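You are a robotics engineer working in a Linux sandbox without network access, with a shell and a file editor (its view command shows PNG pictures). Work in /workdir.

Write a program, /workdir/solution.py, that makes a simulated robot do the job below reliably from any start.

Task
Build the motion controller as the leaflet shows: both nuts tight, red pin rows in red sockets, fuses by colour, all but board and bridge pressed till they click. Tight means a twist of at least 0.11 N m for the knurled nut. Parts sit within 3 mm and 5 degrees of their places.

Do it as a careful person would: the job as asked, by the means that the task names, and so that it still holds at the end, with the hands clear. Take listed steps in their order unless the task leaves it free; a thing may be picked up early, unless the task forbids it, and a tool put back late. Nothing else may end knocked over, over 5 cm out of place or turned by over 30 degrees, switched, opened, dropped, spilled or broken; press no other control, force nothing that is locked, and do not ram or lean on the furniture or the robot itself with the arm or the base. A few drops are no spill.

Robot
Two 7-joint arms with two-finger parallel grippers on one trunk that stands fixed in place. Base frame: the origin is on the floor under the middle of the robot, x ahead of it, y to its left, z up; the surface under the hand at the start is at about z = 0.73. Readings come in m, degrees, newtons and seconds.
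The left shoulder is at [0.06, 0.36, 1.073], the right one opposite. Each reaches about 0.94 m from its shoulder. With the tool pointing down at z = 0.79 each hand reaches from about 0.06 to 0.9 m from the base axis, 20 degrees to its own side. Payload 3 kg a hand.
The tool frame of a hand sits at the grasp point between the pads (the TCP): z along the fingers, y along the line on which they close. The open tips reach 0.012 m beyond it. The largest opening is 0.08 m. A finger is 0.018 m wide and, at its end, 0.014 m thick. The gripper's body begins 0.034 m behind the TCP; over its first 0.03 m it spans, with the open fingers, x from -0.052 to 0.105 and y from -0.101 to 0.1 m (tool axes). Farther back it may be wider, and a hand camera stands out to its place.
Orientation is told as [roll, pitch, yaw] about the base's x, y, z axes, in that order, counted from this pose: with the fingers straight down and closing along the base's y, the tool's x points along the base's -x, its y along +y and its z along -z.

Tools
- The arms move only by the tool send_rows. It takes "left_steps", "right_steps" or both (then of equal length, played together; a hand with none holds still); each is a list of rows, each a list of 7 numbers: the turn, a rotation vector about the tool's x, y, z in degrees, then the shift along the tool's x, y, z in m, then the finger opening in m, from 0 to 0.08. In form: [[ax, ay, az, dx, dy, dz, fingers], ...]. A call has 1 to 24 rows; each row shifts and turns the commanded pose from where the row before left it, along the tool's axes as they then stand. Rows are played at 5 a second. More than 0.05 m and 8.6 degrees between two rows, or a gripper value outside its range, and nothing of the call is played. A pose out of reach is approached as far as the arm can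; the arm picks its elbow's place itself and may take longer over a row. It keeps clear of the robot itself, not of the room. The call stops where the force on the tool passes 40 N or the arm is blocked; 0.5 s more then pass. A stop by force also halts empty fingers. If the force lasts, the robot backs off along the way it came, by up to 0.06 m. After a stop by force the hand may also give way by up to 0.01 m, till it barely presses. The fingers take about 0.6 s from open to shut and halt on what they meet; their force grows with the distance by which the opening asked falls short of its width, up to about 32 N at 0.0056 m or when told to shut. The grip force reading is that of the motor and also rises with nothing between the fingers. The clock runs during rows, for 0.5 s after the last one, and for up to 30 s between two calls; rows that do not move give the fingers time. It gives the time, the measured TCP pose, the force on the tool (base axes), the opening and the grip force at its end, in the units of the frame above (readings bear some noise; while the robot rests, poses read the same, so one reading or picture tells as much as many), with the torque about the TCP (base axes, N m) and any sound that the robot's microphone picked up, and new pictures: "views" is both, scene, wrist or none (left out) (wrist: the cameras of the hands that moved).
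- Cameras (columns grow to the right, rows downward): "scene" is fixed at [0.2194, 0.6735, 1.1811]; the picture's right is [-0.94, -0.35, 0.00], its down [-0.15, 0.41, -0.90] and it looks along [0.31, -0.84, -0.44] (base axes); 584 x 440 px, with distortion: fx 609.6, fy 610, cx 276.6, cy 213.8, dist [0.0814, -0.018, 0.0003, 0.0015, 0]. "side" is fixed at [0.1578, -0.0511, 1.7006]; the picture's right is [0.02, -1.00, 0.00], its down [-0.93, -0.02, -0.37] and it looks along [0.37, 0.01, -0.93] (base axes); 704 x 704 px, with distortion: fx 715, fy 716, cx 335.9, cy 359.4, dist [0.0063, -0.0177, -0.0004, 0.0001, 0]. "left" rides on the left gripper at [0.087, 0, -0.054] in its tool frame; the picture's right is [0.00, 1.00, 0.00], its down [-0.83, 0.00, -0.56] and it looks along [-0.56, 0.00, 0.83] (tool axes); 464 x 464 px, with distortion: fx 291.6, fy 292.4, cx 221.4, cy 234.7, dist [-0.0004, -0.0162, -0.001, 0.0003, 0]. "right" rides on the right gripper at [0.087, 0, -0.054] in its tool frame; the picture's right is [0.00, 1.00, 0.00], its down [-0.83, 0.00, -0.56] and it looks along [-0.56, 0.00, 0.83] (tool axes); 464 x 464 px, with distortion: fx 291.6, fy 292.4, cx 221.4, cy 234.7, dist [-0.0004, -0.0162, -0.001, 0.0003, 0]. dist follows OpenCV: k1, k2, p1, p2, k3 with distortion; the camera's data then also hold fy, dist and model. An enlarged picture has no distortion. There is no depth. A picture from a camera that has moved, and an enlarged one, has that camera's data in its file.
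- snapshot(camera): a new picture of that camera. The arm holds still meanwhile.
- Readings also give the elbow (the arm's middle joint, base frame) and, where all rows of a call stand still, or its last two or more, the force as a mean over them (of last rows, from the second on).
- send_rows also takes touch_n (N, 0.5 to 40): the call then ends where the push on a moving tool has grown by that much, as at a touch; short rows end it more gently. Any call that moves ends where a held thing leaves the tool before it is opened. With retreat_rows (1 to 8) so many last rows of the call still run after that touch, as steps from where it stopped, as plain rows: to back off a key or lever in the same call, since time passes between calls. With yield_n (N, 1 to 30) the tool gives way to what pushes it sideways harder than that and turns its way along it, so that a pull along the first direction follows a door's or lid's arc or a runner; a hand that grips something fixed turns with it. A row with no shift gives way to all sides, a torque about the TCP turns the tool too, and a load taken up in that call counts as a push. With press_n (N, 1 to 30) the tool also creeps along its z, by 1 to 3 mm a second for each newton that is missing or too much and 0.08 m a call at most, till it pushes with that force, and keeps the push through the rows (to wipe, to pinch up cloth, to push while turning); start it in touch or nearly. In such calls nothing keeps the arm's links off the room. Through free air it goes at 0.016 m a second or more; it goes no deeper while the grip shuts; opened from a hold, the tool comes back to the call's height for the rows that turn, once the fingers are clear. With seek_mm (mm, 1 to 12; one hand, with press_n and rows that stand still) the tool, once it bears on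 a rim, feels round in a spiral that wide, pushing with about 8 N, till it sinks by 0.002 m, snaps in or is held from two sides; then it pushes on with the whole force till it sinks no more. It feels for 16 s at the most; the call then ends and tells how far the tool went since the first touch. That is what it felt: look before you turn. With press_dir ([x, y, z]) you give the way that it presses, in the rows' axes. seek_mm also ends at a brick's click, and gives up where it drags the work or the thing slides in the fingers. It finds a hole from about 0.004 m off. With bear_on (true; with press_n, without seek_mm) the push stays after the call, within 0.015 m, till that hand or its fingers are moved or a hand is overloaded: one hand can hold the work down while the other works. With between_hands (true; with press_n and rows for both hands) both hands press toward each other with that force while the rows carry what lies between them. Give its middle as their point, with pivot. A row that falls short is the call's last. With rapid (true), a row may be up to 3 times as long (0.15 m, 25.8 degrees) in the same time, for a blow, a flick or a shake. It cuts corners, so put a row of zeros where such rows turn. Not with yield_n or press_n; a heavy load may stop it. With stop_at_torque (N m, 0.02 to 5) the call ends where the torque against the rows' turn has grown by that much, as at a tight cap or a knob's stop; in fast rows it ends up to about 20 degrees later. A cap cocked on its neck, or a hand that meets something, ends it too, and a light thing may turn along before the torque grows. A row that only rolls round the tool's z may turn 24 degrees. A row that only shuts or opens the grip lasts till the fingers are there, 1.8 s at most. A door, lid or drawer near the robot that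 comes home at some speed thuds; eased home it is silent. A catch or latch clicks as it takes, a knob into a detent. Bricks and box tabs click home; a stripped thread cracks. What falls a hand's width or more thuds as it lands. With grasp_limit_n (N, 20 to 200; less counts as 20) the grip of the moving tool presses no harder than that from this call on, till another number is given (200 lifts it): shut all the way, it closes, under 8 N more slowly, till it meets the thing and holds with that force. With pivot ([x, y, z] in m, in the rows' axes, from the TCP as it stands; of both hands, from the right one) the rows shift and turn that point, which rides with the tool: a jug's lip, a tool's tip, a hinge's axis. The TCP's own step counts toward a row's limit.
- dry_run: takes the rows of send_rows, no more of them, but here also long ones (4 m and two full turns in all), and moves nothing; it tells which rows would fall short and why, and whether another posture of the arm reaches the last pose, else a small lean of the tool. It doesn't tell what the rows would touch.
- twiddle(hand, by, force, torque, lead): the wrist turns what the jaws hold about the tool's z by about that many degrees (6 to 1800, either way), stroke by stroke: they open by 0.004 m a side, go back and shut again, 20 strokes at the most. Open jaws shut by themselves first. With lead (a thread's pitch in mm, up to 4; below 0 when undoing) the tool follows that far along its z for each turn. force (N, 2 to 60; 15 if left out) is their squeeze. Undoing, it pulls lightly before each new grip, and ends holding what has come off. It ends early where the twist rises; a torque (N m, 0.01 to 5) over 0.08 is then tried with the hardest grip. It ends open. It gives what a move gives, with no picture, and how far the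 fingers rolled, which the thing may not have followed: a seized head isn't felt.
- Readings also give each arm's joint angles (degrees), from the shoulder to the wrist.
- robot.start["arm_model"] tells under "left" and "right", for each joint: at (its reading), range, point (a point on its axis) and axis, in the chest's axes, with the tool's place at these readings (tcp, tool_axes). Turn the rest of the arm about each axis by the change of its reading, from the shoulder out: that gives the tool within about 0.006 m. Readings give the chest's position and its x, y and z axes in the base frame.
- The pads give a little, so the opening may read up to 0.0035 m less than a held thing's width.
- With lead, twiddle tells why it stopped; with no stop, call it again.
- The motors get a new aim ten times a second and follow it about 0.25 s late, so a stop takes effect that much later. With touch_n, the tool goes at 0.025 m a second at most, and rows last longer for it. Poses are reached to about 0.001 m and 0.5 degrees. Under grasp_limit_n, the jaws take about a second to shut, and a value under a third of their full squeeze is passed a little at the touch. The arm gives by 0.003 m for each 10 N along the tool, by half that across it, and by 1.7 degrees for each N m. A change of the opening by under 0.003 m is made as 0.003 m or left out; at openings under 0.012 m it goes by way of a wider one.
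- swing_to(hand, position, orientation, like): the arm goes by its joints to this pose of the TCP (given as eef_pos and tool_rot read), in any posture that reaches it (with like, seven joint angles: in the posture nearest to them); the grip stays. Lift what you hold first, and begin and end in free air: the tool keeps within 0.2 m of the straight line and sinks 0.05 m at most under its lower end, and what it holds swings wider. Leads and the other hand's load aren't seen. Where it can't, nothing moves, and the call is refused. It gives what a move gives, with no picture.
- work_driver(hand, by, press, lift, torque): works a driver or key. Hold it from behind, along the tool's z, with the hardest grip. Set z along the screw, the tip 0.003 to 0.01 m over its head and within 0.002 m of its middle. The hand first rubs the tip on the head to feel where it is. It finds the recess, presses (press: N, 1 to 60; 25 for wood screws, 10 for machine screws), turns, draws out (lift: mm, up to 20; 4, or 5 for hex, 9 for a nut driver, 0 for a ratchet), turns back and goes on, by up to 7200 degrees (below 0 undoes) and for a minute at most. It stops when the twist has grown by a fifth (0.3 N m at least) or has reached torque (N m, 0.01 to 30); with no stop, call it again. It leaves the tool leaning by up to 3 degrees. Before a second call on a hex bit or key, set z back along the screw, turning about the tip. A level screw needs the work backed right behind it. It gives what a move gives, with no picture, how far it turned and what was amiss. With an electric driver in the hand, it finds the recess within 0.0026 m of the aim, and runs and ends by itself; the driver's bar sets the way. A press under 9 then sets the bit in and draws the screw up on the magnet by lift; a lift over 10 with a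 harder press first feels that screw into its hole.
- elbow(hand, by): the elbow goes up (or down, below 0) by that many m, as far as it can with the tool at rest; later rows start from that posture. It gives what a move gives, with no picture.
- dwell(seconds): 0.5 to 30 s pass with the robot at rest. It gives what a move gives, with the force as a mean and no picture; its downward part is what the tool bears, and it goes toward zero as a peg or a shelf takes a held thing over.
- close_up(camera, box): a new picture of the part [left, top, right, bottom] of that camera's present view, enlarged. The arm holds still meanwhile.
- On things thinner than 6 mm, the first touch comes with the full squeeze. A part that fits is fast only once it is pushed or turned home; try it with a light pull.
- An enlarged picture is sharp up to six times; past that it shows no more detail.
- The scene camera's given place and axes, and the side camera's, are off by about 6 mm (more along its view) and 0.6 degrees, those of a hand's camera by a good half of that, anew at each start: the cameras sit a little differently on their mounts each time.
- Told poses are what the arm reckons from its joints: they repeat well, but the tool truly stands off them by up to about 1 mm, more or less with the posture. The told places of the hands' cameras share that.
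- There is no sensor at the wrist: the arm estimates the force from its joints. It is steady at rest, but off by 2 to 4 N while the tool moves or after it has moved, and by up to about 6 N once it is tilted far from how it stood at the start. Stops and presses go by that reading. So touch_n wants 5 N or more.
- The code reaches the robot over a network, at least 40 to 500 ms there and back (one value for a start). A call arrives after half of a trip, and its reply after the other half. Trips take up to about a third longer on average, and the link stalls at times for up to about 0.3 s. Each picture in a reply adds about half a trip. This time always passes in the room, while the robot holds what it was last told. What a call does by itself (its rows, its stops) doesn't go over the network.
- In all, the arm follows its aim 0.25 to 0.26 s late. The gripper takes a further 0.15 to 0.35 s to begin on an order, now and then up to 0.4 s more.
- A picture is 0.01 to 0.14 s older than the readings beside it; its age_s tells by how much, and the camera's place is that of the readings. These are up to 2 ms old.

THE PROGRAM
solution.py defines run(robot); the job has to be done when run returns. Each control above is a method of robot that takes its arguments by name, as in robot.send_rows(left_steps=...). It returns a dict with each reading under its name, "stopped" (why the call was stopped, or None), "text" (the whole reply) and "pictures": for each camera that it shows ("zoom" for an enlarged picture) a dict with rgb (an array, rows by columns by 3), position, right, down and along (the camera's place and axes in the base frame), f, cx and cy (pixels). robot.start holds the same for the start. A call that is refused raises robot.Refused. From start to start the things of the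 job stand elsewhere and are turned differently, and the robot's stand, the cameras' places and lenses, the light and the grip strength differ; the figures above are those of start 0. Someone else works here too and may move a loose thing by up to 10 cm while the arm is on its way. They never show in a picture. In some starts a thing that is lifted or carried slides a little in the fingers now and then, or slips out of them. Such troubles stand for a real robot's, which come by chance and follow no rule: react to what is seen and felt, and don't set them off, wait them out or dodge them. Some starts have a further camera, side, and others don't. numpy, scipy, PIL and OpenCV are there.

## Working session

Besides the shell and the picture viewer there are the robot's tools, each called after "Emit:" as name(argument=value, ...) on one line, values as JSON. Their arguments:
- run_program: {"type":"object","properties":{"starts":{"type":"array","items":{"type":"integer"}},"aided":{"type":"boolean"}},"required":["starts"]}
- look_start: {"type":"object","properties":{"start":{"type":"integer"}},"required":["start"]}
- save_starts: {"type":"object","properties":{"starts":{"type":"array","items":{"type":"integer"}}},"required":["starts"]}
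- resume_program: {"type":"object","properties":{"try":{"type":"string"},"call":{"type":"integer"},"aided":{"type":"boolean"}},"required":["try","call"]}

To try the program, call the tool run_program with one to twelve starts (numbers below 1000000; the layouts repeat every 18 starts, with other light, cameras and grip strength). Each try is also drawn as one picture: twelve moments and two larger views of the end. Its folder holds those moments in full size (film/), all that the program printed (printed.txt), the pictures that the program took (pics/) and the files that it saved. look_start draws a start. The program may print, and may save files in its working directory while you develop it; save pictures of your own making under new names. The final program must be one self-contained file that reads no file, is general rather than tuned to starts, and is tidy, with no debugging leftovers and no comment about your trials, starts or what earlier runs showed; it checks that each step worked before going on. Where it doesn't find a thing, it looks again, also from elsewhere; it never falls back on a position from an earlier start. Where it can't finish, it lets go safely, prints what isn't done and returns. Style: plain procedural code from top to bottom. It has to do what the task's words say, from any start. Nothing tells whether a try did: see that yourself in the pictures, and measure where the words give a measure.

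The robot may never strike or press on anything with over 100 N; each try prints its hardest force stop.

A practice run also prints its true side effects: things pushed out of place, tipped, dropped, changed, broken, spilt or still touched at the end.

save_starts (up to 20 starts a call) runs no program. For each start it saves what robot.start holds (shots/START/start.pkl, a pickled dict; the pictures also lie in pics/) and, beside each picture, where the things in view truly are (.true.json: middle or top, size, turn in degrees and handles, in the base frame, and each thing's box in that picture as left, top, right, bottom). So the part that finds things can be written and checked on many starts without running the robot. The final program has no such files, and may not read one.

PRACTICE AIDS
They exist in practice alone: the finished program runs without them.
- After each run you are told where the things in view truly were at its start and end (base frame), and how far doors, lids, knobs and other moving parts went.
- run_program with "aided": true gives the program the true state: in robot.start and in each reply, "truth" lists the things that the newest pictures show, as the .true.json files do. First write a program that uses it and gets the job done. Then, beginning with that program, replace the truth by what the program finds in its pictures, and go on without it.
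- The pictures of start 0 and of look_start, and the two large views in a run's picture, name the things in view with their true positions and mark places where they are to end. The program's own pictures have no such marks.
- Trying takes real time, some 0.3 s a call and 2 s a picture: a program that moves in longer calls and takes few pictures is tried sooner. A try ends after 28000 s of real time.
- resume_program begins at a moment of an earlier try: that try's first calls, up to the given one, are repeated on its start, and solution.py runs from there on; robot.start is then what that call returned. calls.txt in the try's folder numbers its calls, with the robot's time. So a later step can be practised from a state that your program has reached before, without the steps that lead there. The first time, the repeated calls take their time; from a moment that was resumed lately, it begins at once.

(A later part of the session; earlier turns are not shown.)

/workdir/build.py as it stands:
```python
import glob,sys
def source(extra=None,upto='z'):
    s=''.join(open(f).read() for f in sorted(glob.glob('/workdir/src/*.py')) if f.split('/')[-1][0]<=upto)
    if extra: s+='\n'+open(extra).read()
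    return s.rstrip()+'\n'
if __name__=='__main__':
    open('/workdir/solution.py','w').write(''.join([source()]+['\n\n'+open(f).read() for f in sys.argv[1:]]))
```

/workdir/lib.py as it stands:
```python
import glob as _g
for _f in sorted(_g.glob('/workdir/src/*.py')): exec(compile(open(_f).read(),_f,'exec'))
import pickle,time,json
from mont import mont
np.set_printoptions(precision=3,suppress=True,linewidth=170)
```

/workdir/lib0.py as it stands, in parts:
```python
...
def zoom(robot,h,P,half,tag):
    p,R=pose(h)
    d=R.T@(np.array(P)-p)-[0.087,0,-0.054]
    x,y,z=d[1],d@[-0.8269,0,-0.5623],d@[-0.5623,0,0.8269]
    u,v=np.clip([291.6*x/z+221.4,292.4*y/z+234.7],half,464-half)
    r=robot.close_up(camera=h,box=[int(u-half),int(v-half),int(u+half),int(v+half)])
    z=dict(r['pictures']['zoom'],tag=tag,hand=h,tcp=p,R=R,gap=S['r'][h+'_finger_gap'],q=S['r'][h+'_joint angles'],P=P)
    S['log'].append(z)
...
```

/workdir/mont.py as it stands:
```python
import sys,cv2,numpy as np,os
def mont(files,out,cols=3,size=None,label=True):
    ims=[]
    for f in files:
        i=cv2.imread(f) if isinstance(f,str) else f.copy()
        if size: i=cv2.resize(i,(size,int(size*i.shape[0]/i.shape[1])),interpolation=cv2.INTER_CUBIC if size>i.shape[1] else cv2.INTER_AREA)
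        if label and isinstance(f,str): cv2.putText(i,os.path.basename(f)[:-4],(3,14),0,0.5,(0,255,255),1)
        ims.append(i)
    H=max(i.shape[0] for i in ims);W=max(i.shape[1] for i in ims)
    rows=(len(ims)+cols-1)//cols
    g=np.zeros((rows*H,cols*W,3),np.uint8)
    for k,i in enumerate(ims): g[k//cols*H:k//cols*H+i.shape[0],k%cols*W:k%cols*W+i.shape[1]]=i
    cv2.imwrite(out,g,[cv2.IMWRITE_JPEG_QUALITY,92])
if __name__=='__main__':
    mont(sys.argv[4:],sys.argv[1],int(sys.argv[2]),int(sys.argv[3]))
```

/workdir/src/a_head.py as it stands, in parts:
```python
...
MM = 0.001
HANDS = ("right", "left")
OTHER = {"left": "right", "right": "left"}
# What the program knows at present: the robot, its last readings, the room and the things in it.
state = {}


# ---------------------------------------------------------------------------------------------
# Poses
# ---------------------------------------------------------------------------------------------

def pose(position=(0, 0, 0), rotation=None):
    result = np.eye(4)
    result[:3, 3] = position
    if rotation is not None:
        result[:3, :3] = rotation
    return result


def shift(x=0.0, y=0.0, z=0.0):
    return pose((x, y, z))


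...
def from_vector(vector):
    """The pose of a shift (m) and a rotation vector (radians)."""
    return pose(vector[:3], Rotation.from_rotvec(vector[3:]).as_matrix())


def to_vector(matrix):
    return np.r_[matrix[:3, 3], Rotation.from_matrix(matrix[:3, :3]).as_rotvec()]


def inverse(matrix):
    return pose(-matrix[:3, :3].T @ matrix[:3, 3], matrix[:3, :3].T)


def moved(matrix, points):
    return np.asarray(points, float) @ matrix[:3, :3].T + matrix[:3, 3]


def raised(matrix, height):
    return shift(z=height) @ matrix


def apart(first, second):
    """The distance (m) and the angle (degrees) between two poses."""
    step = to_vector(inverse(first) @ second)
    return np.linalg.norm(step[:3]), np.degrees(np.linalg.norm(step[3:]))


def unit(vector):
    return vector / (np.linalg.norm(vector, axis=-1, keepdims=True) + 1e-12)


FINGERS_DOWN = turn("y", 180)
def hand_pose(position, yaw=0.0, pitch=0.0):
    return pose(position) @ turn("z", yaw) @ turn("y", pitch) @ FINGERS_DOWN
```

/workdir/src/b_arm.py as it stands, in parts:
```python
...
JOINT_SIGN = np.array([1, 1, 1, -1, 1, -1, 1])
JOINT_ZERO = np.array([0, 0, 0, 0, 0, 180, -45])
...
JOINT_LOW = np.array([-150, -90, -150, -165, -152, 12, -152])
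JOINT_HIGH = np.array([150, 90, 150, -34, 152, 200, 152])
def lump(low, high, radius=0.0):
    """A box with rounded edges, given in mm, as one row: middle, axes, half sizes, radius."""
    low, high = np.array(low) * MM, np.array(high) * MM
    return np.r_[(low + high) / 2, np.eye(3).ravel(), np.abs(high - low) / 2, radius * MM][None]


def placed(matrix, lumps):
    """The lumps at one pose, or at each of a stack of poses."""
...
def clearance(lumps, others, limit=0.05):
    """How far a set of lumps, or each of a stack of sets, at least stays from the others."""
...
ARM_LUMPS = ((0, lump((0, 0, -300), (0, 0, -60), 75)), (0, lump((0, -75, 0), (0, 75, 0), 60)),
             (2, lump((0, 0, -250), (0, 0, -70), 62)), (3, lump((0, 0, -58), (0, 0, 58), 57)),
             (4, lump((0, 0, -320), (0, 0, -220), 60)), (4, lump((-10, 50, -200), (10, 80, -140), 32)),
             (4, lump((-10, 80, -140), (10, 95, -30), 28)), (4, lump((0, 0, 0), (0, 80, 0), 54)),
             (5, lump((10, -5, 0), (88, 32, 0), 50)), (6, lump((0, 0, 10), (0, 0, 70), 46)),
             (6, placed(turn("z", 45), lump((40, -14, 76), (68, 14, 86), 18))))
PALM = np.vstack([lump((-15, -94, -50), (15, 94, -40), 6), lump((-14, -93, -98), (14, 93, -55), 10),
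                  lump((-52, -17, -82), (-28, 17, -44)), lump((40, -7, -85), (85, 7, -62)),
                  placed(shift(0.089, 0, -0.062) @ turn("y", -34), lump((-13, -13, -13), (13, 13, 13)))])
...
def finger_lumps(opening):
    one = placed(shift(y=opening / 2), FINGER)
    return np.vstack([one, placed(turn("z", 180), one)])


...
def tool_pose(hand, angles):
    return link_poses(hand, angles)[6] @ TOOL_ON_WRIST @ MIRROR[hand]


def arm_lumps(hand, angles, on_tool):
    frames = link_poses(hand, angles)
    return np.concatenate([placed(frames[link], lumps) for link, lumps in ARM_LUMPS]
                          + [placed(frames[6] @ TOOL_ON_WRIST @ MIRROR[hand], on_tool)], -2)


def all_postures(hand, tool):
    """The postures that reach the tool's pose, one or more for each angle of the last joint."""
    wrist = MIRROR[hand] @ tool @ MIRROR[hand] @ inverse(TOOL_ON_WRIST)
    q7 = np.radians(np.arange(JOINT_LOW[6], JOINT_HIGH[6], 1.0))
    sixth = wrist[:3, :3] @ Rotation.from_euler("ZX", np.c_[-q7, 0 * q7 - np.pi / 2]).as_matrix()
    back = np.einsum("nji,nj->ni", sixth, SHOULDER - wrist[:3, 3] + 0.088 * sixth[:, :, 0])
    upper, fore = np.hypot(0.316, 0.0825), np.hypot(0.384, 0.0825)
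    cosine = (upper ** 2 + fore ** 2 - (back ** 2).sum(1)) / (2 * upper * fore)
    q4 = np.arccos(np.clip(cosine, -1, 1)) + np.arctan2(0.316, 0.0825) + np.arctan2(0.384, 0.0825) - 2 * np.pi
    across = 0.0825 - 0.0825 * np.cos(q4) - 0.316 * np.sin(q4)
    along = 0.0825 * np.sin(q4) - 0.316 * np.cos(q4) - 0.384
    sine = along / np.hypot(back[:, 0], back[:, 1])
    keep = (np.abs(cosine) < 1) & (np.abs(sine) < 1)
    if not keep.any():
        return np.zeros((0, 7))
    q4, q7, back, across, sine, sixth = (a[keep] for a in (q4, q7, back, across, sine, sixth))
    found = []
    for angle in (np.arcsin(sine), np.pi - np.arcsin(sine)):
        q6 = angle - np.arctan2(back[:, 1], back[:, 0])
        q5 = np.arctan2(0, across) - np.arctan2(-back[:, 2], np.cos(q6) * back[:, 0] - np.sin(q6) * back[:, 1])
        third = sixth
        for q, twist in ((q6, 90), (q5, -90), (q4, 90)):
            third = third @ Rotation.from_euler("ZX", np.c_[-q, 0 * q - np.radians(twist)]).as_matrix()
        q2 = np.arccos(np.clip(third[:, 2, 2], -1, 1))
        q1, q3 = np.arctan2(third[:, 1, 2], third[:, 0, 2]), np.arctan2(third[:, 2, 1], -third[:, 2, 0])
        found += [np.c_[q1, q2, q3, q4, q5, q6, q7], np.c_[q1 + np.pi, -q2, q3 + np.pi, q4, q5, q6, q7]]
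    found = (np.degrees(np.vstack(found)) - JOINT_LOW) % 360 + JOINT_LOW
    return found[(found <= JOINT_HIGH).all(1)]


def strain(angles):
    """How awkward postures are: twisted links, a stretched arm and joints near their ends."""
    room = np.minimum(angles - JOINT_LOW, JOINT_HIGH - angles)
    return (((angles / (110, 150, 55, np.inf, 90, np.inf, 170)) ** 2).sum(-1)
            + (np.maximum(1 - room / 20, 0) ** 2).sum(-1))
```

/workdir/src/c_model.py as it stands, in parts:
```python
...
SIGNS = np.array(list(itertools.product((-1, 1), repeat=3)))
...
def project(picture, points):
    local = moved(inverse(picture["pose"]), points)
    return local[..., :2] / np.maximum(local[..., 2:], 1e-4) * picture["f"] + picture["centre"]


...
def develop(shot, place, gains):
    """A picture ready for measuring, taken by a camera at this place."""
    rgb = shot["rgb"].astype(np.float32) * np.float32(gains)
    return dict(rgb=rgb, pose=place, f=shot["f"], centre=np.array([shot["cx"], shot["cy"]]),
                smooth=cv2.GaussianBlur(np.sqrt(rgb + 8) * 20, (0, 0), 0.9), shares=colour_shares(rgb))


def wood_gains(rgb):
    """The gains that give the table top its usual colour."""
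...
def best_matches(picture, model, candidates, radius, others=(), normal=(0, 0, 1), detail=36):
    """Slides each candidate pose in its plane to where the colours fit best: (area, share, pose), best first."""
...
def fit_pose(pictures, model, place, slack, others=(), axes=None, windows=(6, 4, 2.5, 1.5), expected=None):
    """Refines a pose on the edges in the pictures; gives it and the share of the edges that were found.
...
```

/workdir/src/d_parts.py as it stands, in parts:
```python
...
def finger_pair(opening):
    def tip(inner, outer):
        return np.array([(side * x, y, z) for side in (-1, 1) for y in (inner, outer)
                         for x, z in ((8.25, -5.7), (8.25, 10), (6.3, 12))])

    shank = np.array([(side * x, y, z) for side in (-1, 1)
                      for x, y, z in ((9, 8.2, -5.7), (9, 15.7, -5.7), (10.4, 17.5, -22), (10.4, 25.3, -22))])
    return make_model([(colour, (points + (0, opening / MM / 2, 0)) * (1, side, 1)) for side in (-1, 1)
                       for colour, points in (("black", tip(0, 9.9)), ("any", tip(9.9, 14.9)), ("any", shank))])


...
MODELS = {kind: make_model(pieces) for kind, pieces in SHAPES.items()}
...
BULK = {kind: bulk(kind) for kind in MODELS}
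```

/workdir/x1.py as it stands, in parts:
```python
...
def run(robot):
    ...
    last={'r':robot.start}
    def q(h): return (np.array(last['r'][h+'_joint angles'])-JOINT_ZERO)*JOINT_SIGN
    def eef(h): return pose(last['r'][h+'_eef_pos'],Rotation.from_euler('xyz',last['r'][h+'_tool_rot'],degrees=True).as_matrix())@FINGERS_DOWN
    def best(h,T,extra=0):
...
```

View /workdir/v/a.jpg

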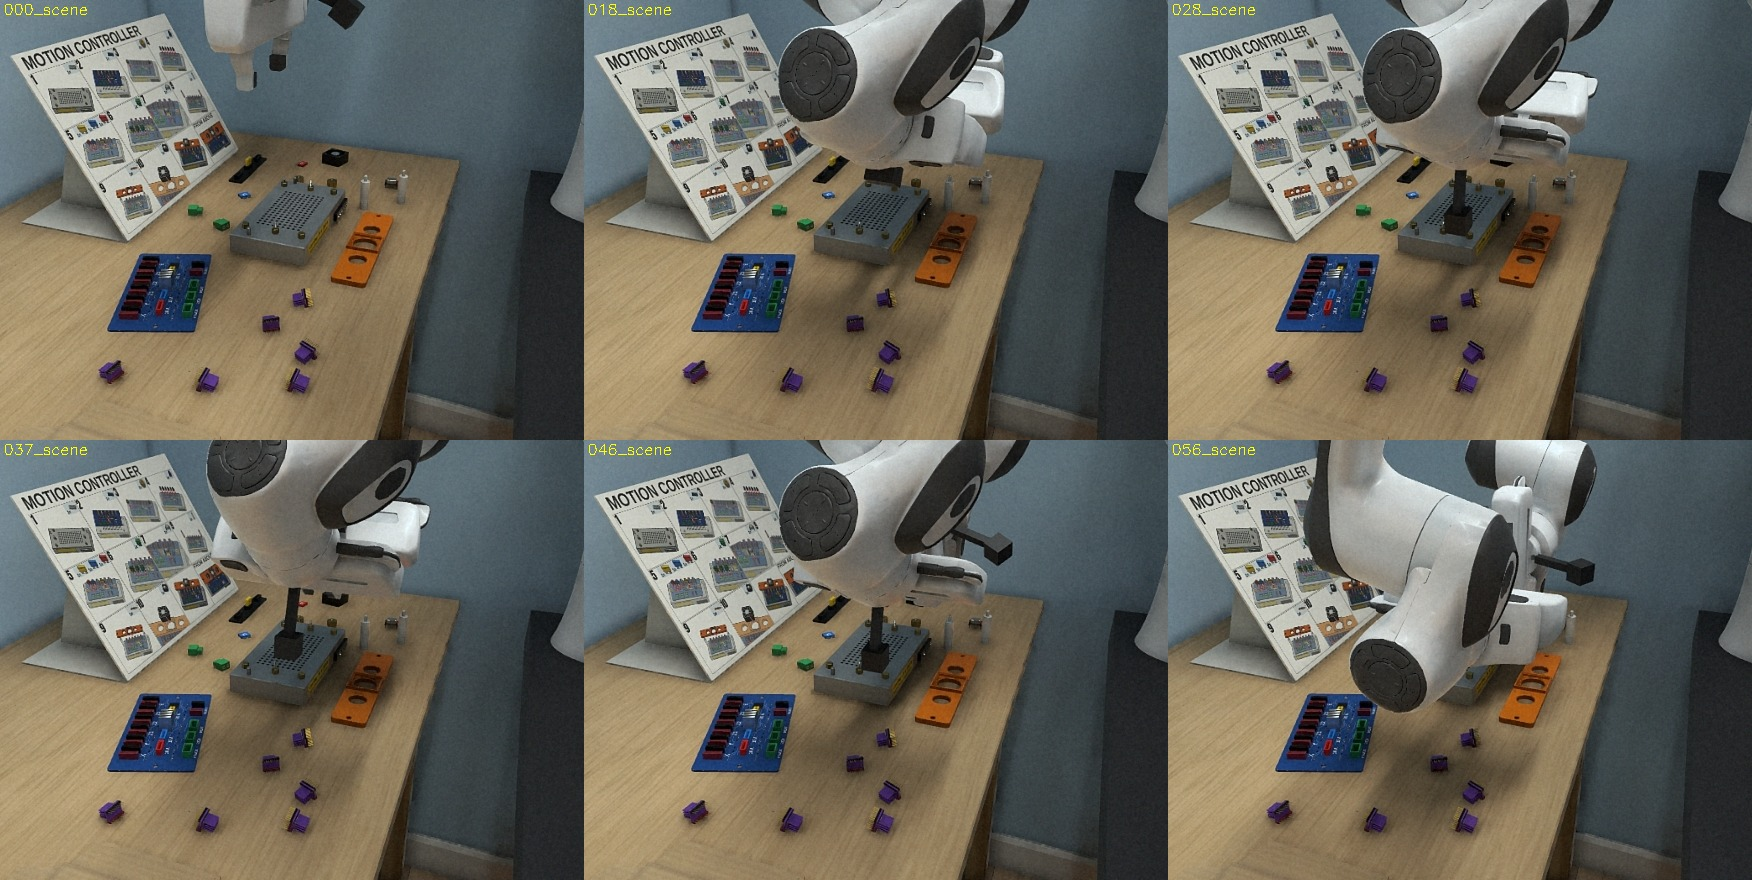

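```bash
cd /workdir && python3 - <<'EOF'
s=open('src/d_parts.py').read()
s=s.replace("((8.25, -5.7), (8.25, 10), (6.3, 12))","((8.25, -6.2), (8.25, 9.5), (6.3, 11.5))").replace("((9, 8.2, -5.7), (9, 15.7, -5.7), (10.4, 17.5, -22), (10.4, 25.3, -22))","((9, 8.2, -6.2), (9, 15.7, -6.2), (10.4, 17.5, -22.5), (10.4, 25.3, -22.5))")
s=s.replace('''                      for x, y, z in ((9, 8.2, -6.2), (9, 15.7, -6.2), (10.4, 17.5, -22.5), (10.4, 25.3, -22.5))])''','''                      for x, y, z in ((9, 8.2, -6.2), (9, 15.7, -6.2), (10.4, 17.5, -22.5),
                                      (10.4, 25.3, -22.5))])''')
open('src/d_parts.py','w').write(s)
s=open('src/a_head.py').read()
s=s.replace('''state = {}
''','''state = {}
arms = {"right": {}, "left": {}}
things = []


class Trouble(Exception):
    """A step did not work."""
''')
open('src/a_head.py','w').write(s)
EOF
cat > src/e_motion.py <<'EOF'
# ---------------------------------------------------------------------------------------------
# Moving the arms
# ---------------------------------------------------------------------------------------------

WIDEST = 0.08
TRUNK = np.vstack([lump((-300, -600, 0), (175, 600, 745)), lump((-300, -220, 0), (130, 220, 1350))])
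PARKED = {"right": hand_pose((0.38, -0.37, 1.04)), "left": hand_pose((0.36, 0.42, 1.04))}


def reading(hand, name):
    return np.array(state["reply"][f"{hand}_{name}"])


def told_pose(hand):
    rotation = Rotation.from_euler("xyz", reading(hand, "tool_rot"), degrees=True).as_matrix()
    return pose(reading(hand, "eef_pos"), rotation) @ FINGERS_DOWN


def posture(hand):
    return (reading(hand, "joint angles") - JOINT_ZERO) * JOINT_SIGN


def settle(hand, reply, target=None):
    """Takes in a reply; says whether the hand has come to its target."""
    state["reply"] = reply
    arm = arms[hand]
    arm["at"] = told_pose(hand) @ arm["bias"]
    if target is None or reply["stopped"]:
        return False
    distance, angle = apart(arm["at"], target)
    if distance > 3 * MM or angle > 1.5:
        return False
    arm["at"] = target
    return True


def rows_between(start, target, opening, step):
    distance, angle = apart(start, target)
    count = int(max(1, np.ceil(distance / step), np.ceil(angle / min(8.0, step * 400))))
    way = to_vector(inverse(start) @ target) / count
    return [[*np.degrees(way[3:]), *Rotation.from_rotvec(-row * way[3:]).apply(way[:3]), opening]
            for row in range(count)]


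def slide(hand, *targets, step=0.03, **options):
    """Moves the tool in straight lines through the targets; says whether it got to the last."""
    arm = arms[hand]
    rows = []
    for start, target in zip((arm["at"], *targets), targets):
        rows += rows_between(start, target, arm["opening"], step)
    for first in range(0, len(rows), 24):
        reply = state["robot"].send_rows(**{hand + "_steps": np.array(rows[first:first + 24]).tolist()}, **options)
        if reply["stopped"]:
            break
    return settle(hand, reply, targets[-1])


def set_fingers(hand, opening, **options):
    """Opens or shuts the fingers; gives the gap that they have come to."""
    arm = arms[hand]
    arm["opening"] = float(np.clip(opening, 0, WIDEST))
    row = [0.0] * 6 + [arm["opening"]]
    settle(hand, state["robot"].send_rows(**{hand + "_steps": [row]}, **options), arm["at"])
    return float(reading(hand, "finger_gap"))


def padded(lumps, margin):
    return lumps + np.r_[np.zeros(15), margin]


def tool_lumps(opening, kind=None, held=None):
    """The hand, and the part that it holds, each with the margin that it needs."""
    lumps = [finger_lumps(opening), padded(PALM, 3 * MM)]
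    return np.vstack(lumps + ([] if kind is None else [placed(held, BULK[kind])]))


def present_tool(hand):
    arm = arms[hand]
    gap = max(float(reading(hand, "finger_gap")), arm["opening"])
    return tool_lumps(gap, arm["thing"]["kind"], arm["held"]) if arm["thing"] else tool_lumps(gap)


def present_arm(hand):
    return arm_lumps(hand, posture(hand), present_tool(hand))


def obstacles(*skipped):
    """The room and the things that stand in it."""
    return np.vstack([state["room"]] + [placed(thing["pose"], BULK[thing["kind"]]) for thing in things
                                        if thing["pose"] is not None and all(thing is not one for one in skipped)])


def arm_room(hand, angles, around, tool=None):
    """The clearance of the arm's links, beyond the margin that they need, and that of the tool if given."""
    lumps = arm_lumps(hand, angles, np.zeros((0, 16)) if tool is None else tool)
    lumps[..., :len(ARM_LUMPS) - 2, 15] += 12 * MM
    lumps[..., len(ARM_LUMPS) - 2:len(ARM_LUMPS), 15] += 5 * MM
    return np.minimum(clearance(lumps[..., 2:, :], around, 0.03), clearance(lumps[..., 3:, :], TRUNK, 0.03))


def good_postures(hand, tool, around, near=None):
    """The postures for a pose of the tool in which the links are clear, with their costs, best first."""
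    found = all_postures(hand, tool)
    cost = strain(found) + (0 if near is None else (((found - near) / 150) ** 2).sum(1))
    order = np.argsort(cost)[:60]
    if not len(order):
        return found, cost
    room = arm_room(hand, found[order], around)
    cost = cost[order] + np.maximum(1 - room / 0.03, 0)
    keep = np.argsort(cost)
    keep = keep[room[keep] > 0]
    return found[order][keep], cost[keep]


def follow(hand, angles, tool):
    """The posture to which the arm comes when its tool goes a short way; None if it can't."""
    found = all_postures(hand, tool)
    change = np.abs(found - angles).max(1) if len(found) else [np.inf]
    return found[np.argmin(((found - angles) ** 2).sum(1))] if np.min(change) < 45 else None


def swing_is_clear(hand, start, end, around, tool):
    count = int(np.abs(end - start).max() / 2) + 3
    share = np.linspace(0, 1, count)
    path = start + share[:, None] * (end - start)
    room = arm_room(hand, path, around, tool)
    places = tool_pose(hand, path)[:, :3, 3]
    from_ends = np.minimum(share, 1 - share) * np.abs(end - start).max()
    straight = places[0] + share[:, None] * (places[-1] - places[0])
    needed = np.minimum(np.minimum(room[0], room[-1]) - 2 * MM + from_ends * MM, 0.015)
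    return ((room >= needed).all() and places[:, 2].min() > min(places[0, 2], places[-1, 2]) - 0.04
            and np.linalg.norm(places - straight, axis=1).max() < 0.18)


def find_path(hand, end, around):
    """Postures through which the arm can swing to the last one."""
    start, tool = posture(hand), present_tool(hand)
    if swing_is_clear(hand, start, end, around, tool):
        return [end]
    first, last = tool_pose(hand, start), tool_pose(hand, end)
    stops = [follow(hand, angles, raised(place, height) @ shift(z=-back))
             for angles, place in ((start, first), (end, last)) for height, back in ((0.05, 0), (0.1, 0.03), (0, 0.08))]
    for share in (0.5, 0.25, 0.75):
        between = start + share * (end - start)
        for offset in ((0, 0, 0.07), (-0.06, 0, 0.14), (-0.12, 0, 0.2), (0, 0.1, 0.1), (0, -0.1, 0.1)):
            stops.append(follow(hand, between, pose(offset) @ tool_pose(hand, between)))
    stops += [np.r_[angles[:6], roll] for angles in good_postures(hand, PARKED[hand], around)[0][:1]
              for roll in (start[6], (start[6] + end[6]) / 2, end[6])]
    stops = [stop for stop in stops if stop is not None and arm_room(hand, stop, around, tool) > 0.01]
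    leaving = [stop for stop in stops if swing_is_clear(hand, start, stop, around, tool)]
    coming = [stop for stop in stops if swing_is_clear(hand, stop, end, around, tool)]
    paths = [[one, end] if one is two else [one, two, end] for one in leaving for two in coming]
    for path in sorted(paths, key=lambda path: np.abs(np.diff([start] + path, axis=0)).max(1).sum() + 40 * len(path)):
        if len(path) == 2 or swing_is_clear(hand, path[0], path[1], around, tool):
            return path
    return None


def swing(hand, target, angles=None):
    """Takes the hand through free air to the target; the other arm makes way if it has to."""
    other = OTHER[hand]
    fixed = obstacles()
    if angles is None:
        choice = good_postures(hand, target, fixed, posture(hand))[0]
        if not len(choice):
            raise Trouble(f"the {hand} arm can't reach its place")
        angles = choice[0]
    around = np.vstack([fixed, padded(present_arm(other), 5 * MM)])
    clear = arm_room(hand, angles, around, present_tool(hand)) > -3 * MM
    path = find_path(hand, angles, around) if clear else None
    if path is None and apart(arms[other]["at"], PARKED[other])[0] > 0.02 and target is not PARKED[hand]:
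        park(other)
        return swing(hand, target, angles)
    if path is None:
        raise Trouble(f"the {hand} arm has no free way")
    for stop in path:
        place = target if stop is angles else tool_pose(hand, stop)
        orientation = Rotation.from_matrix((place @ FINGERS_DOWN)[:3, :3]).as_euler("xyz", degrees=True)
        try:
            reply = state["robot"].swing_to(hand=hand, position=place[:3, 3].tolist(), orientation=orientation.tolist(),
                                            like=(stop * JOINT_SIGN + JOINT_ZERO).tolist())
        except state["robot"].Refused as refusal:
            raise Trouble(f"a swing of the {hand} arm was refused: {refusal}")
        if not settle(hand, reply, place) and (reply["stopped"] or apart(arms[hand]["at"], place)[0] > 0.01):
            raise Trouble(f"the {hand} arm was stopped on its way: {reply['stopped']}")


def park(hand):
    if apart(arms[hand]["at"], PARKED[hand])[0] > 0.02:
        swing(hand, PARKED[hand])


EOF
cat > src/f_look.py <<'EOF'
# ---------------------------------------------------------------------------------------------
# The hand cameras
# ---------------------------------------------------------------------------------------------

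MOUNT = pose((0.087, 0, -0.054), np.c_[(0, 1, 0), unit(np.array([-0.8269, 0, -0.5623])),
                                       unit(np.array([-0.5623, 0, 0.8269]))])


def camera_pose(shot):
    left, _, right = np.linalg.svd(np.c_[shot["right"], shot["down"], shot["along"]])
    return pose(shot["position"], left @ right)


def whole_view(hand, tool=None):
    """What the hand's camera covers, without a picture."""
    arm = arms[hand]
    return dict(arm["lens"], pose=(arm["at"] if tool is None else tool) @ arm["mount"])


def take_picture(hand, box):
    arm = arms[hand]
    shot = state["robot"].close_up(camera=hand, box=[int(side) for side in box])["pictures"]["zoom"]
    arm["at"] = camera_pose(shot) @ inverse(MOUNT)
    arm["bias"] = inverse(told_pose(hand)) @ arm["at"]
    return develop(shot, arm["at"] @ arm["mount"], arm["gains"])


def look_at(hand, points, margin=0.005):
    """An enlarged picture that holds the points, as far as the camera sees them."""
    view = whole_view(hand)
    full = view["size"]
    depth = np.maximum(moved(inverse(view["pose"]), points)[:, 2:], 0.03)
    pixels = np.clip(project(view, points), 0, full)
    low = np.maximum(pixels - margin * view["f"] / depth, 0).min(0)
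    high = np.minimum(pixels + margin * view["f"] / depth, full).max(0)
    size = int(np.clip((high - low).max(), full / 6, full))
    corner = np.clip((low + high - size) / 2, 0, full - size).astype(int)
    return take_picture(hand, (*corner, *(corner + size)))


def outline(kind, place):
    model = MODELS[kind]
    return moved(place, np.where(SIGNS < 0, model["low"].min(0), model["high"].max(0)))


def fingers_seen(hand):
    return finger_pair(float(reading(hand, "finger_gap"))), arms[hand]["at"]


def calibrate(hand):
    """Finds how the camera really sits on the hand, from where it sees the open fingers."""
    arm = arms[hand]
    fingers = fingers_seen(hand)[0]
    picture = dict(take_picture(hand, (0, 0, arm["lens"]["size"], arm["lens"]["size"])), pose=MOUNT)
    way = unit(MOUNT[:3, 3])
    guesses = best_matches(picture, fingers, [pose(way * depth * MM) for depth in range(-9, 10, 3)], 0.009,
                           normal=way, detail=200)
    slack = (6, 6, 6, 0.3, 0.3, 0.3)
    place, share = max((fit_pose([picture], fingers, guess, slack, windows=(8, 6, 4, 3, 2, 1.5))
                        for _, _, guess in guesses), key=lambda fit: fit[1])
    if share < 0.45:
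        return False
    arm["mount"] = inverse(place) @ MOUNT
    pads = [moved(arm["at"], np.where(SIGNS < 0, fingers["low"][piece], fingers["high"][piece])) for piece in (0, 3)]
    pictures = [dict(look_at(hand, pad, 0.008), pose=MOUNT) for pad in pads]
    place, share = fit_pose(pictures, fingers, place, slack, windows=(5, 4, 3, 2, 1.5))
    arm["mount"] = inverse(place) @ MOUNT
    return True


def begin(robot):
    state.update(robot=robot, reply=robot.start, table=0.73, room=lump((0, -2000, 0), (2000, 2000, 730)))
    things.clear()
    for hand, arm in arms.items():
        shot = robot.start["pictures"][hand]
        arm.update(at=told_pose(hand), bias=np.eye(4), opening=WIDEST, thing=None, held=None, mount=MOUNT,
                   gains=wood_gains(shot["rgb"]),
                   lens=dict(f=shot["f"], centre=np.array([shot["cx"], shot["cy"]]), size=len(shot["rgb"])))


def viewpoint(eye, yaw, pitch):
    """The pose of the tool that has its camera at this place."""
    place = hand_pose((0, 0, 0), yaw, pitch)
    return pose(np.array(eye) - moved(place, MOUNT[:3, 3])) @ place


EOF
cat > x2.py <<'EOF'
import pickle,time
def run(robot):
    np.set_printoptions(precision=2,suppress=True,linewidth=170)
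    begin(robot); log=[]; t0=time.time()
    real=robot.close_up
    class R:
        def __getattr__(s,n): return getattr(robot,n)
        def close_up(s,**k):
            r=real(**k); z=dict(r['pictures']['zoom']); z['rgb']=cv2.imencode('.png',z['rgb'])[1]; log.append(dict(z,hand=k['camera'],box=k['box'],reply={a:b for a,b in state['reply'].items() if a not in('pictures','arm_model')})); return r
    state['robot']=R()
    for h in HANDS:
        if arms[h]['at'][2,3]<1.03: slide(h,raised(arms[h]['at'],1.04-arms[h]['at'][2,3]))
    park('left')
    for h,ys in (('right',(-0.36,-0.10)),('left',(0.18,))):
        rows=[(0.39,20),(0.55,0)]
        for y in ys:
            for x,pitch in rows:
                swing(h,viewpoint((x,y,1.13),0,pitch))
                if arms[h]['mount'] is MOUNT: print(h,calibrate(h),to_vector(arms[h]['mount']@inverse(MOUNT))*1000)
                if pitch==0: take_picture(h,(0,0,464,464))
                take_picture(h,(0,0,270,270)); take_picture(h,(194,0,464,270))
            rows=rows[::-1]
        park(h)
    pickle.dump(dict(log=log,mount={h:arms[h]['mount'] for h in HANDS},gains={h:arms[h]['gains'] for h in HANDS}),open('survey.pkl','wb'))
    print('real',time.time()-t0)
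EOF
python3 build.py x2.py && python3 -c "
from lib import *
for y,h in ((-.36,'right'),(-.1,'right'),(.18,'left')):
  for x,p in ((0.39,20),(0.55,0)):
    T=viewpoint((x,y,1.13),0,p); t=time.time(); a,c=good_postures(h,T,lump((0, -2000, 0), (2000, 2000, 730))); print(T[:3,3],(T@MOUNT)[:3,2],len(a),a[:1],c[:1],time.time()-t)
for h in HANDS: print(good_postures(h,PARKED[h],lump((0, -2000, 0), (2000, 2000, 730)))[0][:1])
for s in range(18):
    S=pickle.load(open(f'shots/{s}/start.pkl','rb')); print(S['left_eef_pos'],S['right_eef_pos'],end=' | ')
"
```

```text
[ 0.453 -0.36   1.05 ] [ 0.246  0.    -0.969] 32 [[   5.692  -13.084   -5.417 -133.758   -1.027  100.726   46.   ]] [0.093] 0.0035200119018554688
[ 0.637 -0.36   1.076] [ 0.562  0.    -0.827] 35 [[ -14.422    4.962   14.841 -111.768   -1.419  116.558   46.   ]] [0.165] 0.0020351409912109375
[ 0.453 -0.1    1.05 ] [ 0.246  0.    -0.969] 12 [[  71.876   -2.016  -41.892 -121.441    8.768  102.369   72.   ]] [2.071] 0.002418041229248047
[ 0.637 -0.1    1.076] [ 0.562  0.    -0.827] 29 [[ -9.862  18.092  38.644 -98.334 -12.09  112.195  77.   ]] [0.803] 0.001729726791381836
[0.453 0.18  1.05 ] [ 0.246  0.    -0.969] 21 [[  43.417   -7.806  -21.246 -127.895    4.907  102.063   66.   ]] [0.477] 0.002506256103515625
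[0.637 0.18  1.076] [ 0.562  0.    -0.827] 29 [[ -19.251   12.09    39.362 -105.43    -8.401  114.598   68.   ]] [0.795] 0.0017311573028564453
[[   7.589  -40.824   -9.257 -160.217   -6.946  119.583   49.   ]]
[[  -0.211  -44.401  -10.983 -162.172   -8.685  118.025   41.   ]]
[0.4836, 0.0372, 1.0192] [0.5947, -0.3614, 1.0064] | [0.5918, -0.0023, 1.0486] [0.3662, -0.4237, 1.0029] | [0.5863, 0.1302, 1.0023] [0.4152, -0.3647, 0.9838] | [0.5126, 0.0998, 1.0277] [0.4733, -0.2811, 1.0494] | [0.5535, -0.0111, 1.0185] [0.3652, -0.4244, 0.9999] | [0.5463, 0.0026, 1.0524] [0.3977, -0.4089, 1.0251] | [0.4775, -0.0832, 0.9907] [0.4239, -0.5207, 1.0343] | [0.4781, -0.0827, 1.0654] [0.4076, -0.451, 1.0672] | [0.4094, -0.0325, 1.0868] [0.3666, -0.4223, 1.0094] | [0.5857, 0.1313, 1.0352] [0.4152, -0.3149, 1.0368] | [0.4055, 0.0639, 1.0732] [0.4895, -0.4253, 1.0438] | [0.6805, 0.0292, 0.9833] [0.3535, -0.3321, 1.0837] | [0.4061, 0.0594, 1.0529] [0.3877, -0.4034, 1.0114] | [0.6596, 0.1441, 1.0664] [0.4162, -0.3083, 1.0541] | [0.6703, 0.1156, 1.0555] [0.4191, -0.3676, 1.0086] | [0.6189, 0.134, 1.0702] [0.509, -0.4093, 1.0507] | [0.5351, 0.0308, 0.9905] [0.4096, -0.4441, 0.9927] | [0.6147, -0.0458, 1.0865] [0.3581, -0.4296, 1.0792] | 
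```

```bash
cd /workdir && python3 - <<'EOF'
s=open('src/b_arm.py').read()
s=s.replace('"""The postures that reach the tool\'s pose, one or more for each angle of the last joint."""','"""Postures that reach the tool\'s pose, spread over the angles that the last joint can have."""')
s=s.replace("np.arange(JOINT_LOW[6], JOINT_HIGH[6], 1.0)","np.arange(JOINT_LOW[6], JOINT_HIGH[6], 0.25)")
s=s.replace('''    keep = (np.abs(cosine) < 1) & (np.abs(sine) < 1)
    if not keep.any():
        return np.zeros((0, 7))
''','''    keep = np.nonzero((np.abs(cosine) < 1) & (np.abs(sine) < 1))[0]
    if not len(keep):
        return np.zeros((0, 7))
    keep = keep[::1 + len(keep) // 300]
''')
open('src/b_arm.py','w').write(s)
s=open('src/e_motion.py').read()
s=s.replace('hand_pose((0.38, -0.37, 1.04)), "left": hand_pose((0.36, 0.42, 1.04))','hand_pose((0.42, -0.37, 1.05)), "left": hand_pose((0.42, 0.40, 1.05))')
s=s.replace("order = np.argsort(cost)[:60]","order = np.argsort(cost)\n    order = np.r_[order[:10], order[10::1 + len(order) // 60]]")
open('src/e_motion.py','w').write(s)
EOF
python3 build.py x2.py && python3 -c "
from lib import *
for y,h in ((-.36,'right'),(-.1,'right'),(.18,'left')):
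  for x,p in ((0.39,20),(0.55,0)):
    T=viewpoint((x,y,1.13),0,p); t=time.time(); a,c=good_postures(h,T,lump((0, -2000, 0), (2000, 2000, 730))); print(len(all_postures(h,T)),a[:1],c[:1],time.time()-t)
"
```

```text
176 [[   2.852  -13.039   -2.715 -133.76    -0.513  100.734   45.5  ]] [0.082] 0.007434844970703125
349 [[  -7.332    4.842    7.541 -111.771   -0.71   116.569   45.5  ]] [0.11] 0.007433891296386719
210 [[  64.079   -1.809  -34.187 -121.431    9.059  102.322   71.75 ]] [1.837] 0.0068171024322509766
271 [[ -2.618  16.584  30.199 -98.441  -8.948 112.625  75.   ]] [0.965] 0.005743741989135742
212 [[  43.417   -7.806  -21.246 -127.895    4.907  102.063   66.   ]] [0.477] 0.006807565689086914
313 [[ -21.516   12.51    41.879 -105.408   -9.144  114.51    68.5  ]] [0.798] 0.005917549133300781
```

Emit:
run_program(starts=[1,2,3])

```text
start 1: the program crashed; ended at 1 s after 1 calls; force stops 0; side effects: none; picture: runs/007_start1/film.png
truly, at the start (base frame, m): power supply middle [0.506, -0.197, 0.755], turned -87.0 degrees; control board middle [0.545, 0.055, 0.742], turned -90.0 degrees; fan bridge middle [0.367, -0.059, 0.736], turned 95.0 degrees; stepper driver middle [0.463, 0.199, 0.737], turned -124.0 degrees; stepper driver middle [0.332, 0.173, 0.737], turned 102.0 degrees; stepper driver middle [0.41, 0.079, 0.737], turned 179.0 degrees; stepper driver middle [0.454, 0.003, 0.737], turned 157.0 degrees; stepper driver middle [0.637, -0.018, 0.737], turned -2.0 degrees; stepper driver middle [0.643, -0.239, 0.737], turned 170.0 degrees; radio module middle [0.326, -0.438, 0.738], turned 65.0 degrees; ten amp fuse middle [0.641, -0.438, 0.733], turned 113.0 degrees; fifteen amp fuse middle [0.604, -0.174, 0.733], turned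 -179.0 degrees; twenty amp fuse middle [0.588, -0.427, 0.737], turned 6.0 degrees; terminal block middle [0.605, -0.097, 0.736], turned -17.0 degrees; terminal block middle [0.49, -0.396, 0.736], turned -133.0 degrees; terminal block middle [0.369, -0.293, 0.736], turned 124.0 degrees
truly, at the end (base frame, m): power supply middle [0.506, -0.197, 0.755], turned -87.0 degrees; control board middle [0.545, 0.055, 0.742], turned -90.0 degrees; fan bridge middle [0.367, -0.059, 0.736], turned 95.0 degrees; stepper driver middle [0.463, 0.199, 0.737], turned -124.0 degrees; stepper driver middle [0.332, 0.173, 0.737], turned 102.0 degrees; stepper driver middle [0.41, 0.079, 0.737], turned 179.0 degrees; stepper driver middle [0.454, 0.003, 0.737], turned 157.0 degrees; stepper driver middle [0.637, -0.018, 0.737], turned -2.0 degrees; stepper driver middle [0.643, -0.239, 0.737], turned 170.0 degrees; radio module middle [0.326, -0.438, 0.738], turned 65.0 degrees; ten amp fuse middle [0.641, -0.438, 0.733], turned 113.0 degrees; fifteen amp fuse middle [0.604, -0.174, 0.733], turned -179.0 degrees; twenty amp fuse middle [0.588, -0.427, 0.737], turned 6.0 degrees; terminal block middle [0.605, -0.097, 0.736], turned -17.0 degrees; terminal block middle [0.49, -0.396, 0.736], turned -133.0 degrees; terminal block middle [0.369, -0.293, 0.736], turned 124.0 degrees
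Traceback (most recent call last):
  File "solution.py", line 894, in run
    park('left')
    ~~~~^^^^^^^^
  File "solution.py", line 793, in park
    swing(hand, PARKED[hand])
    ~~~~~^^^^^^^^^^^^^^^^^^^^
  File "solution.py", line 778, in swing
    raise Trouble(f"the {hand} arm has no free way")
<run_path>.Trouble: the left arm has no free way

start 2: the program crashed; ended at 16 s after 17 calls; force stops 0; side effects: none; picture: runs/007_start2/film.png
truly, at the start (base frame, m): power supply middle [0.521, -0.086, 0.755], turned -179.0 degrees; control board middle [0.588, 0.11, 0.742], turned 80.0 degrees; fan bridge middle [0.366, -0.169, 0.736], turned -92.0 degrees; stepper driver middle [0.382, 0.178, 0.737], turned -35.0 degrees; stepper driver middle [0.377, 0.083, 0.737], turned -102.0 degrees; stepper driver middle [0.459, 0.125, 0.737], turned 115.0 degrees; stepper driver middle [0.427, 0.052, 0.737], turned 175.0 degrees; stepper driver middle [0.342, -0.031, 0.737], turned -41.0 degrees; stepper driver middle [0.37, 0.238, 0.737], turned -39.0 degrees; radio module middle [0.511, -0.483, 0.738], turned -34.0 degrees; ten amp fuse middle [0.552, -0.457, 0.733], turned 136.0 degrees; fifteen amp fuse middle [0.549, -0.3, 0.733], turned -86.0 degrees; twenty amp fuse middle [0.655, -0.322, 0.733], turned -11.0 degrees; terminal block middle [0.649, -0.237, 0.736], turned 92.0 degrees; terminal block middle [0.448, -0.471, 0.736], turned -34.0 degrees; terminal block middle [0.466, -0.368, 0.736], turned -9.0 degrees
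truly, at the end (base frame, m): power supply middle [0.521, -0.086, 0.755], turned -179.0 degrees; control board middle [0.588, 0.11, 0.742], turned 80.0 degrees; fan bridge middle [0.366, -0.169, 0.736], turned -92.0 degrees; stepper driver middle [0.382, 0.178, 0.737], turned -35.0 degrees; stepper driver middle [0.377, 0.083, 0.737], turned -102.0 degrees; stepper driver middle [0.459, 0.125, 0.737], turned 115.0 degrees; stepper driver middle [0.427, 0.052, 0.737], turned 175.0 degrees; stepper driver middle [0.342, -0.031, 0.737], turned -41.0 degrees; stepper driver middle [0.37, 0.238, 0.737], turned -39.0 degrees; radio module middle [0.511, -0.483, 0.738], turned -34.0 degrees; ten amp fuse middle [0.552, -0.457, 0.733], turned 136.0 degrees; fifteen amp fuse middle [0.549, -0.3, 0.733], turned -86.0 degrees; twenty amp fuse middle [0.655, -0.322, 0.733], turned -11.0 degrees; terminal block middle [0.649, -0.237, 0.736], turned 92.0 degrees; terminal block middle [0.448, -0.471, 0.736], turned -34.0 degrees; terminal block middle [0.466, -0.368, 0.736], turned -9.0 degrees
right True [ 0.16 -1.5   0.67  3.89 -0.9  -2.91]
Traceback (most recent call last):
  File "solution.py", line 899, in run
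    swing(h,viewpoint((x,y,1.13),0,pitch))
    ~~~~~^^^^^^^^^^^^^^^^^^^^^^^^^^^^^^^^^
  File "solution.py", line 778, in swing
    raise Trouble(f"the {hand} arm has no free way")
<run_path>.Trouble: the right arm has no free way

start 3: the program crashed; ended at 11 s after 16 calls; force stops 0; side effects: none; picture: runs/007_start3/film.png
truly, at the start (base frame, m): power supply middle [0.561, -0.141, 0.755], turned -17.0 degrees; control board middle [0.615, 0.079, 0.742], turned -103.0 degrees; fan bridge middle [0.377, -0.118, 0.736], turned -87.0 degrees; stepper driver middle [0.449, 0.059, 0.737], turned 119.0 degrees; stepper driver middle [0.447, 0.276, 0.737], turned -82.0 degrees; stepper driver middle [0.384, 0.217, 0.737], turned -97.0 degrees; stepper driver middle [0.487, 0.14, 0.737], turned -149.0 degrees; stepper driver middle [0.501, 0.247, 0.737], turned -74.0 degrees; stepper driver middle [0.45, 0.186, 0.737], turned -44.0 degrees; radio module middle [0.354, -0.342, 0.738], turned 84.0 degrees; ten amp fuse middle [0.681, -0.449, 0.733], turned 62.0 degrees; fifteen amp fuse middle [0.573, -0.317, 0.733], turned -100.0 degrees; twenty amp fuse middle [0.709, -0.363, 0.733], turned -25.0 degrees; terminal block middle [0.78, -0.423, 0.736], turned -70.0 degrees; terminal block middle [0.519, -0.339, 0.736], turned -51.0 degrees; terminal block middle [0.392, -0.259, 0.736], turned -138.0 degrees
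truly, at the end (base frame, m): power supply middle [0.561, -0.141, 0.755], turned -17.0 degrees; control board middle [0.615, 0.079, 0.742], turned -103.0 degrees; fan bridge middle [0.377, -0.118, 0.736], turned -87.0 degrees; stepper driver middle [0.449, 0.059, 0.737], turned 119.0 degrees; stepper driver middle [0.447, 0.276, 0.737], turned -82.0 degrees; stepper driver middle [0.384, 0.217, 0.737], turned -97.0 degrees; stepper driver middle [0.487, 0.14, 0.737], turned -149.0 degrees; stepper driver middle [0.501, 0.247, 0.737], turned -74.0 degrees; stepper driver middle [0.45, 0.186, 0.737], turned -44.0 degrees; radio module middle [0.354, -0.342, 0.738], turned 84.0 degrees; ten amp fuse middle [0.681, -0.449, 0.733], turned 62.0 degrees; fifteen amp fuse middle [0.573, -0.317, 0.733], turned -100.0 degrees; twenty amp fuse middle [0.709, -0.363, 0.733], turned -25.0 degrees; terminal block middle [0.78, -0.423, 0.736], turned -70.0 degrees; terminal block middle [0.519, -0.339, 0.736], turned -51.0 degrees; terminal block middle [0.392, -0.259, 0.736], turned -138.0 degrees
right True [ 2.34  0.52 -5.12 -5.32 -3.13  4.44]
Traceback (most recent call last):
  File "solution.py", line 899, in run
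    swing(h,viewpoint((x,y,1.13),0,pitch))
    ~~~~~^^^^^^^^^^^^^^^^^^^^^^^^^^^^^^^^^
  File "solution.py", line 778, in swing
    raise Trouble(f"the {hand} arm has no free way")
<run_path>.Trouble: the right arm has no free way
```

```bash
cd /workdir && python3 - <<'EOF'
s=open('src/e_motion.py').read()
a=s.index('def arm_room('); b=s.index('def good_postures(')
s=s[:a]+'''def arm_room(hand, angles, around):
    """The clearance of the arm's links, beyond the margin that they need."""
    lumps = arm_lumps(hand, angles, np.zeros((0, 16)))
    lumps[..., 15] += LINK_MARGINS
    return np.minimum(clearance(lumps[..., 2:, :], around, 0.03), clearance(lumps[..., 3:, :], TRUNK, 0.03))


'''+s[b:]
s=s.replace("WIDEST = 0.08\n","WIDEST = 0.08\nLINK_MARGINS = np.array([15] * 9 + [5] * 2) * MM\n")
a=s.index('def swing_is_clear('); b=s.index('def find_path(')
s=s[:a]+'''def swing_is_clear(hand, start, end, around, tool):
    sweep = np.abs(end - start).max()
    share = np.linspace(0, 1, int(sweep / 2) + 4)
    path = start + share[:, None] * (end - start)
    places = tool_pose(hand, path)
    points = places[:, :3, 3]
    if (points[:, 2].min() < min(points[0, 2], points[-1, 2]) - 0.04
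            or np.linalg.norm(points - points[0] - share[:, None] * (points[-1] - points[0]), axis=1).max() > 0.17):
        return False
    room = clearance(placed(places, tool), around, 0.03)
    allowed = np.minimum(room[0] + share * sweep * 0.2 * MM, room[-1] + (1 - share) * sweep * 0.2 * MM) - MM
    if (room < np.minimum(allowed, 0.012)).any():
        return False
    room = arm_room(hand, path, around)
    return room.min() >= min(room[0] - MM, room[-1] - MM, 0)


def is_clear(hand, angles, around, tool, margin=0.0):
    return (arm_room(hand, angles, around) > min(margin, 0)
            and clearance(placed(tool_pose(hand, angles), tool), around, 0.03) > margin)


'''+s[b:]
s=s.replace("arm_room(hand, stop, around, tool) > 0.01]","is_clear(hand, stop, around, tool, 0.012)]")
s=s.replace("clear = arm_room(hand, angles, around, present_tool(hand)) > -3 * MM","clear = is_clear(hand, angles, around, present_tool(hand), -3 * MM)")
open('src/e_motion.py','w').write(s)
EOF
cat > mock0.py <<'EOF'
from lib import *
class Refused(Exception): pass
class Kin:
    Refused=Refused
    def __init__(s,n):
        s.start=pickle.load(open(f'/workdir/shots/{n}/start.pkl','rb')); s.t=0; s.calls=0
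        s.q={h:(np.array(s.start[h+'_joint angles'])-JOINT_ZERO)*JOINT_SIGN for h in HANDS}
        s.T={h:tool_pose(h,s.q[h]) for h in HANDS}; s.gap={h:0.08 for h in HANDS}
    def reply(s,stopped=None,text=''):
        r=dict(stopped=stopped,time_s=s.t,text=text,pictures={}); s.calls+=1
        for h in HANDS:
            T=s.T[h]; r[h+'_eef_pos']=list(T[:3,3]); r[h+'_tool_rot']=list(Rotation.from_matrix((T@FINGERS_DOWN)[:3,:3]).as_euler('xyz',degrees=True))
            r[h+'_joint angles']=list(s.q[h]*JOINT_SIGN+JOINT_ZERO); r[h+'_finger_gap']=s.gap[h]; r[h+'_force']=[0,0,0]; r[h+'_grasp_force']=0
        return r
    def put(s,h,T,like):
        P=all_postures(h,T)
        if not len(P): return False
        s.q[h]=P[((P-like)**2).sum(1).argmin()]; s.T[h]=T; return True
    def swing_to(s,hand,position,orientation,like):
        T=pose(position,Rotation.from_euler('xyz',orientation,degrees=True).as_matrix())@FINGERS_DOWN; q=s.q[hand]
        if not s.put(hand,T,(np.array(like)-JOINT_ZERO)*JOINT_SIGN): raise Refused('out of reach')
        s.t+=0.9+np.abs(q-s.q[hand]).max()/44
        return s.reply()
    def send_rows(s,left_steps=None,right_steps=None,**k):
        for h,rows in (('left',left_steps),('right',right_steps)):
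            for r in rows or []:
                assert np.linalg.norm(r[:3])<=8.6 and np.linalg.norm(r[3:6])<=0.05
                s.put(h,s.T[h]@from_vector(np.r_[r[3:6],np.radians(r[:3])]),s.q[h]); s.gap[h]=r[6]; s.t+=0.2
        s.t+=0.5
        return s.reply()
    def close_up(s,camera,box):
        C=s.T[camera]@MOUNT; z=464/(box[2]-box[0]); o=s.start['pictures'][camera]
        return dict(pictures=dict(zoom=dict(rgb=cv2.resize(o['rgb'][box[1]:box[3],box[0]:box[2]],(464,464)),position=C[:3,3],right=C[:3,0],down=C[:3,1],along=C[:3,2],f=291.6*z,cx=(221.9-box[0])*z-.5,cy=(235.2-box[1])*z-.5)))
EOF
cat > t1.py <<'EOF'
from mock0 import *
exec(open('x2.py').read())
calibrate=lambda h: True
import io,contextlib
for n in range(18):
    r=Kin(n)
    with contextlib.redirect_stdout(io.StringIO()): run(r)
    print(n,round(r.t),r.calls,end=' | ')
EOF
python3 t1.py; rm -f survey.pkl; python3 build.py x2.py
```

```text
Traceback (most recent call last):
  File "/workdir/t1.py", line 7, in <module>
    with contextlib.redirect_stdout(io.StringIO()): run(r)
                                                    ~~~^^^
  File "<string>", line 18, in run
  File "/workdir/src/e_motion.py", line 185, in swing
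    raise Trouble(f"the {hand} arm has no free way")
lib.Trouble: the right arm has no free way
```

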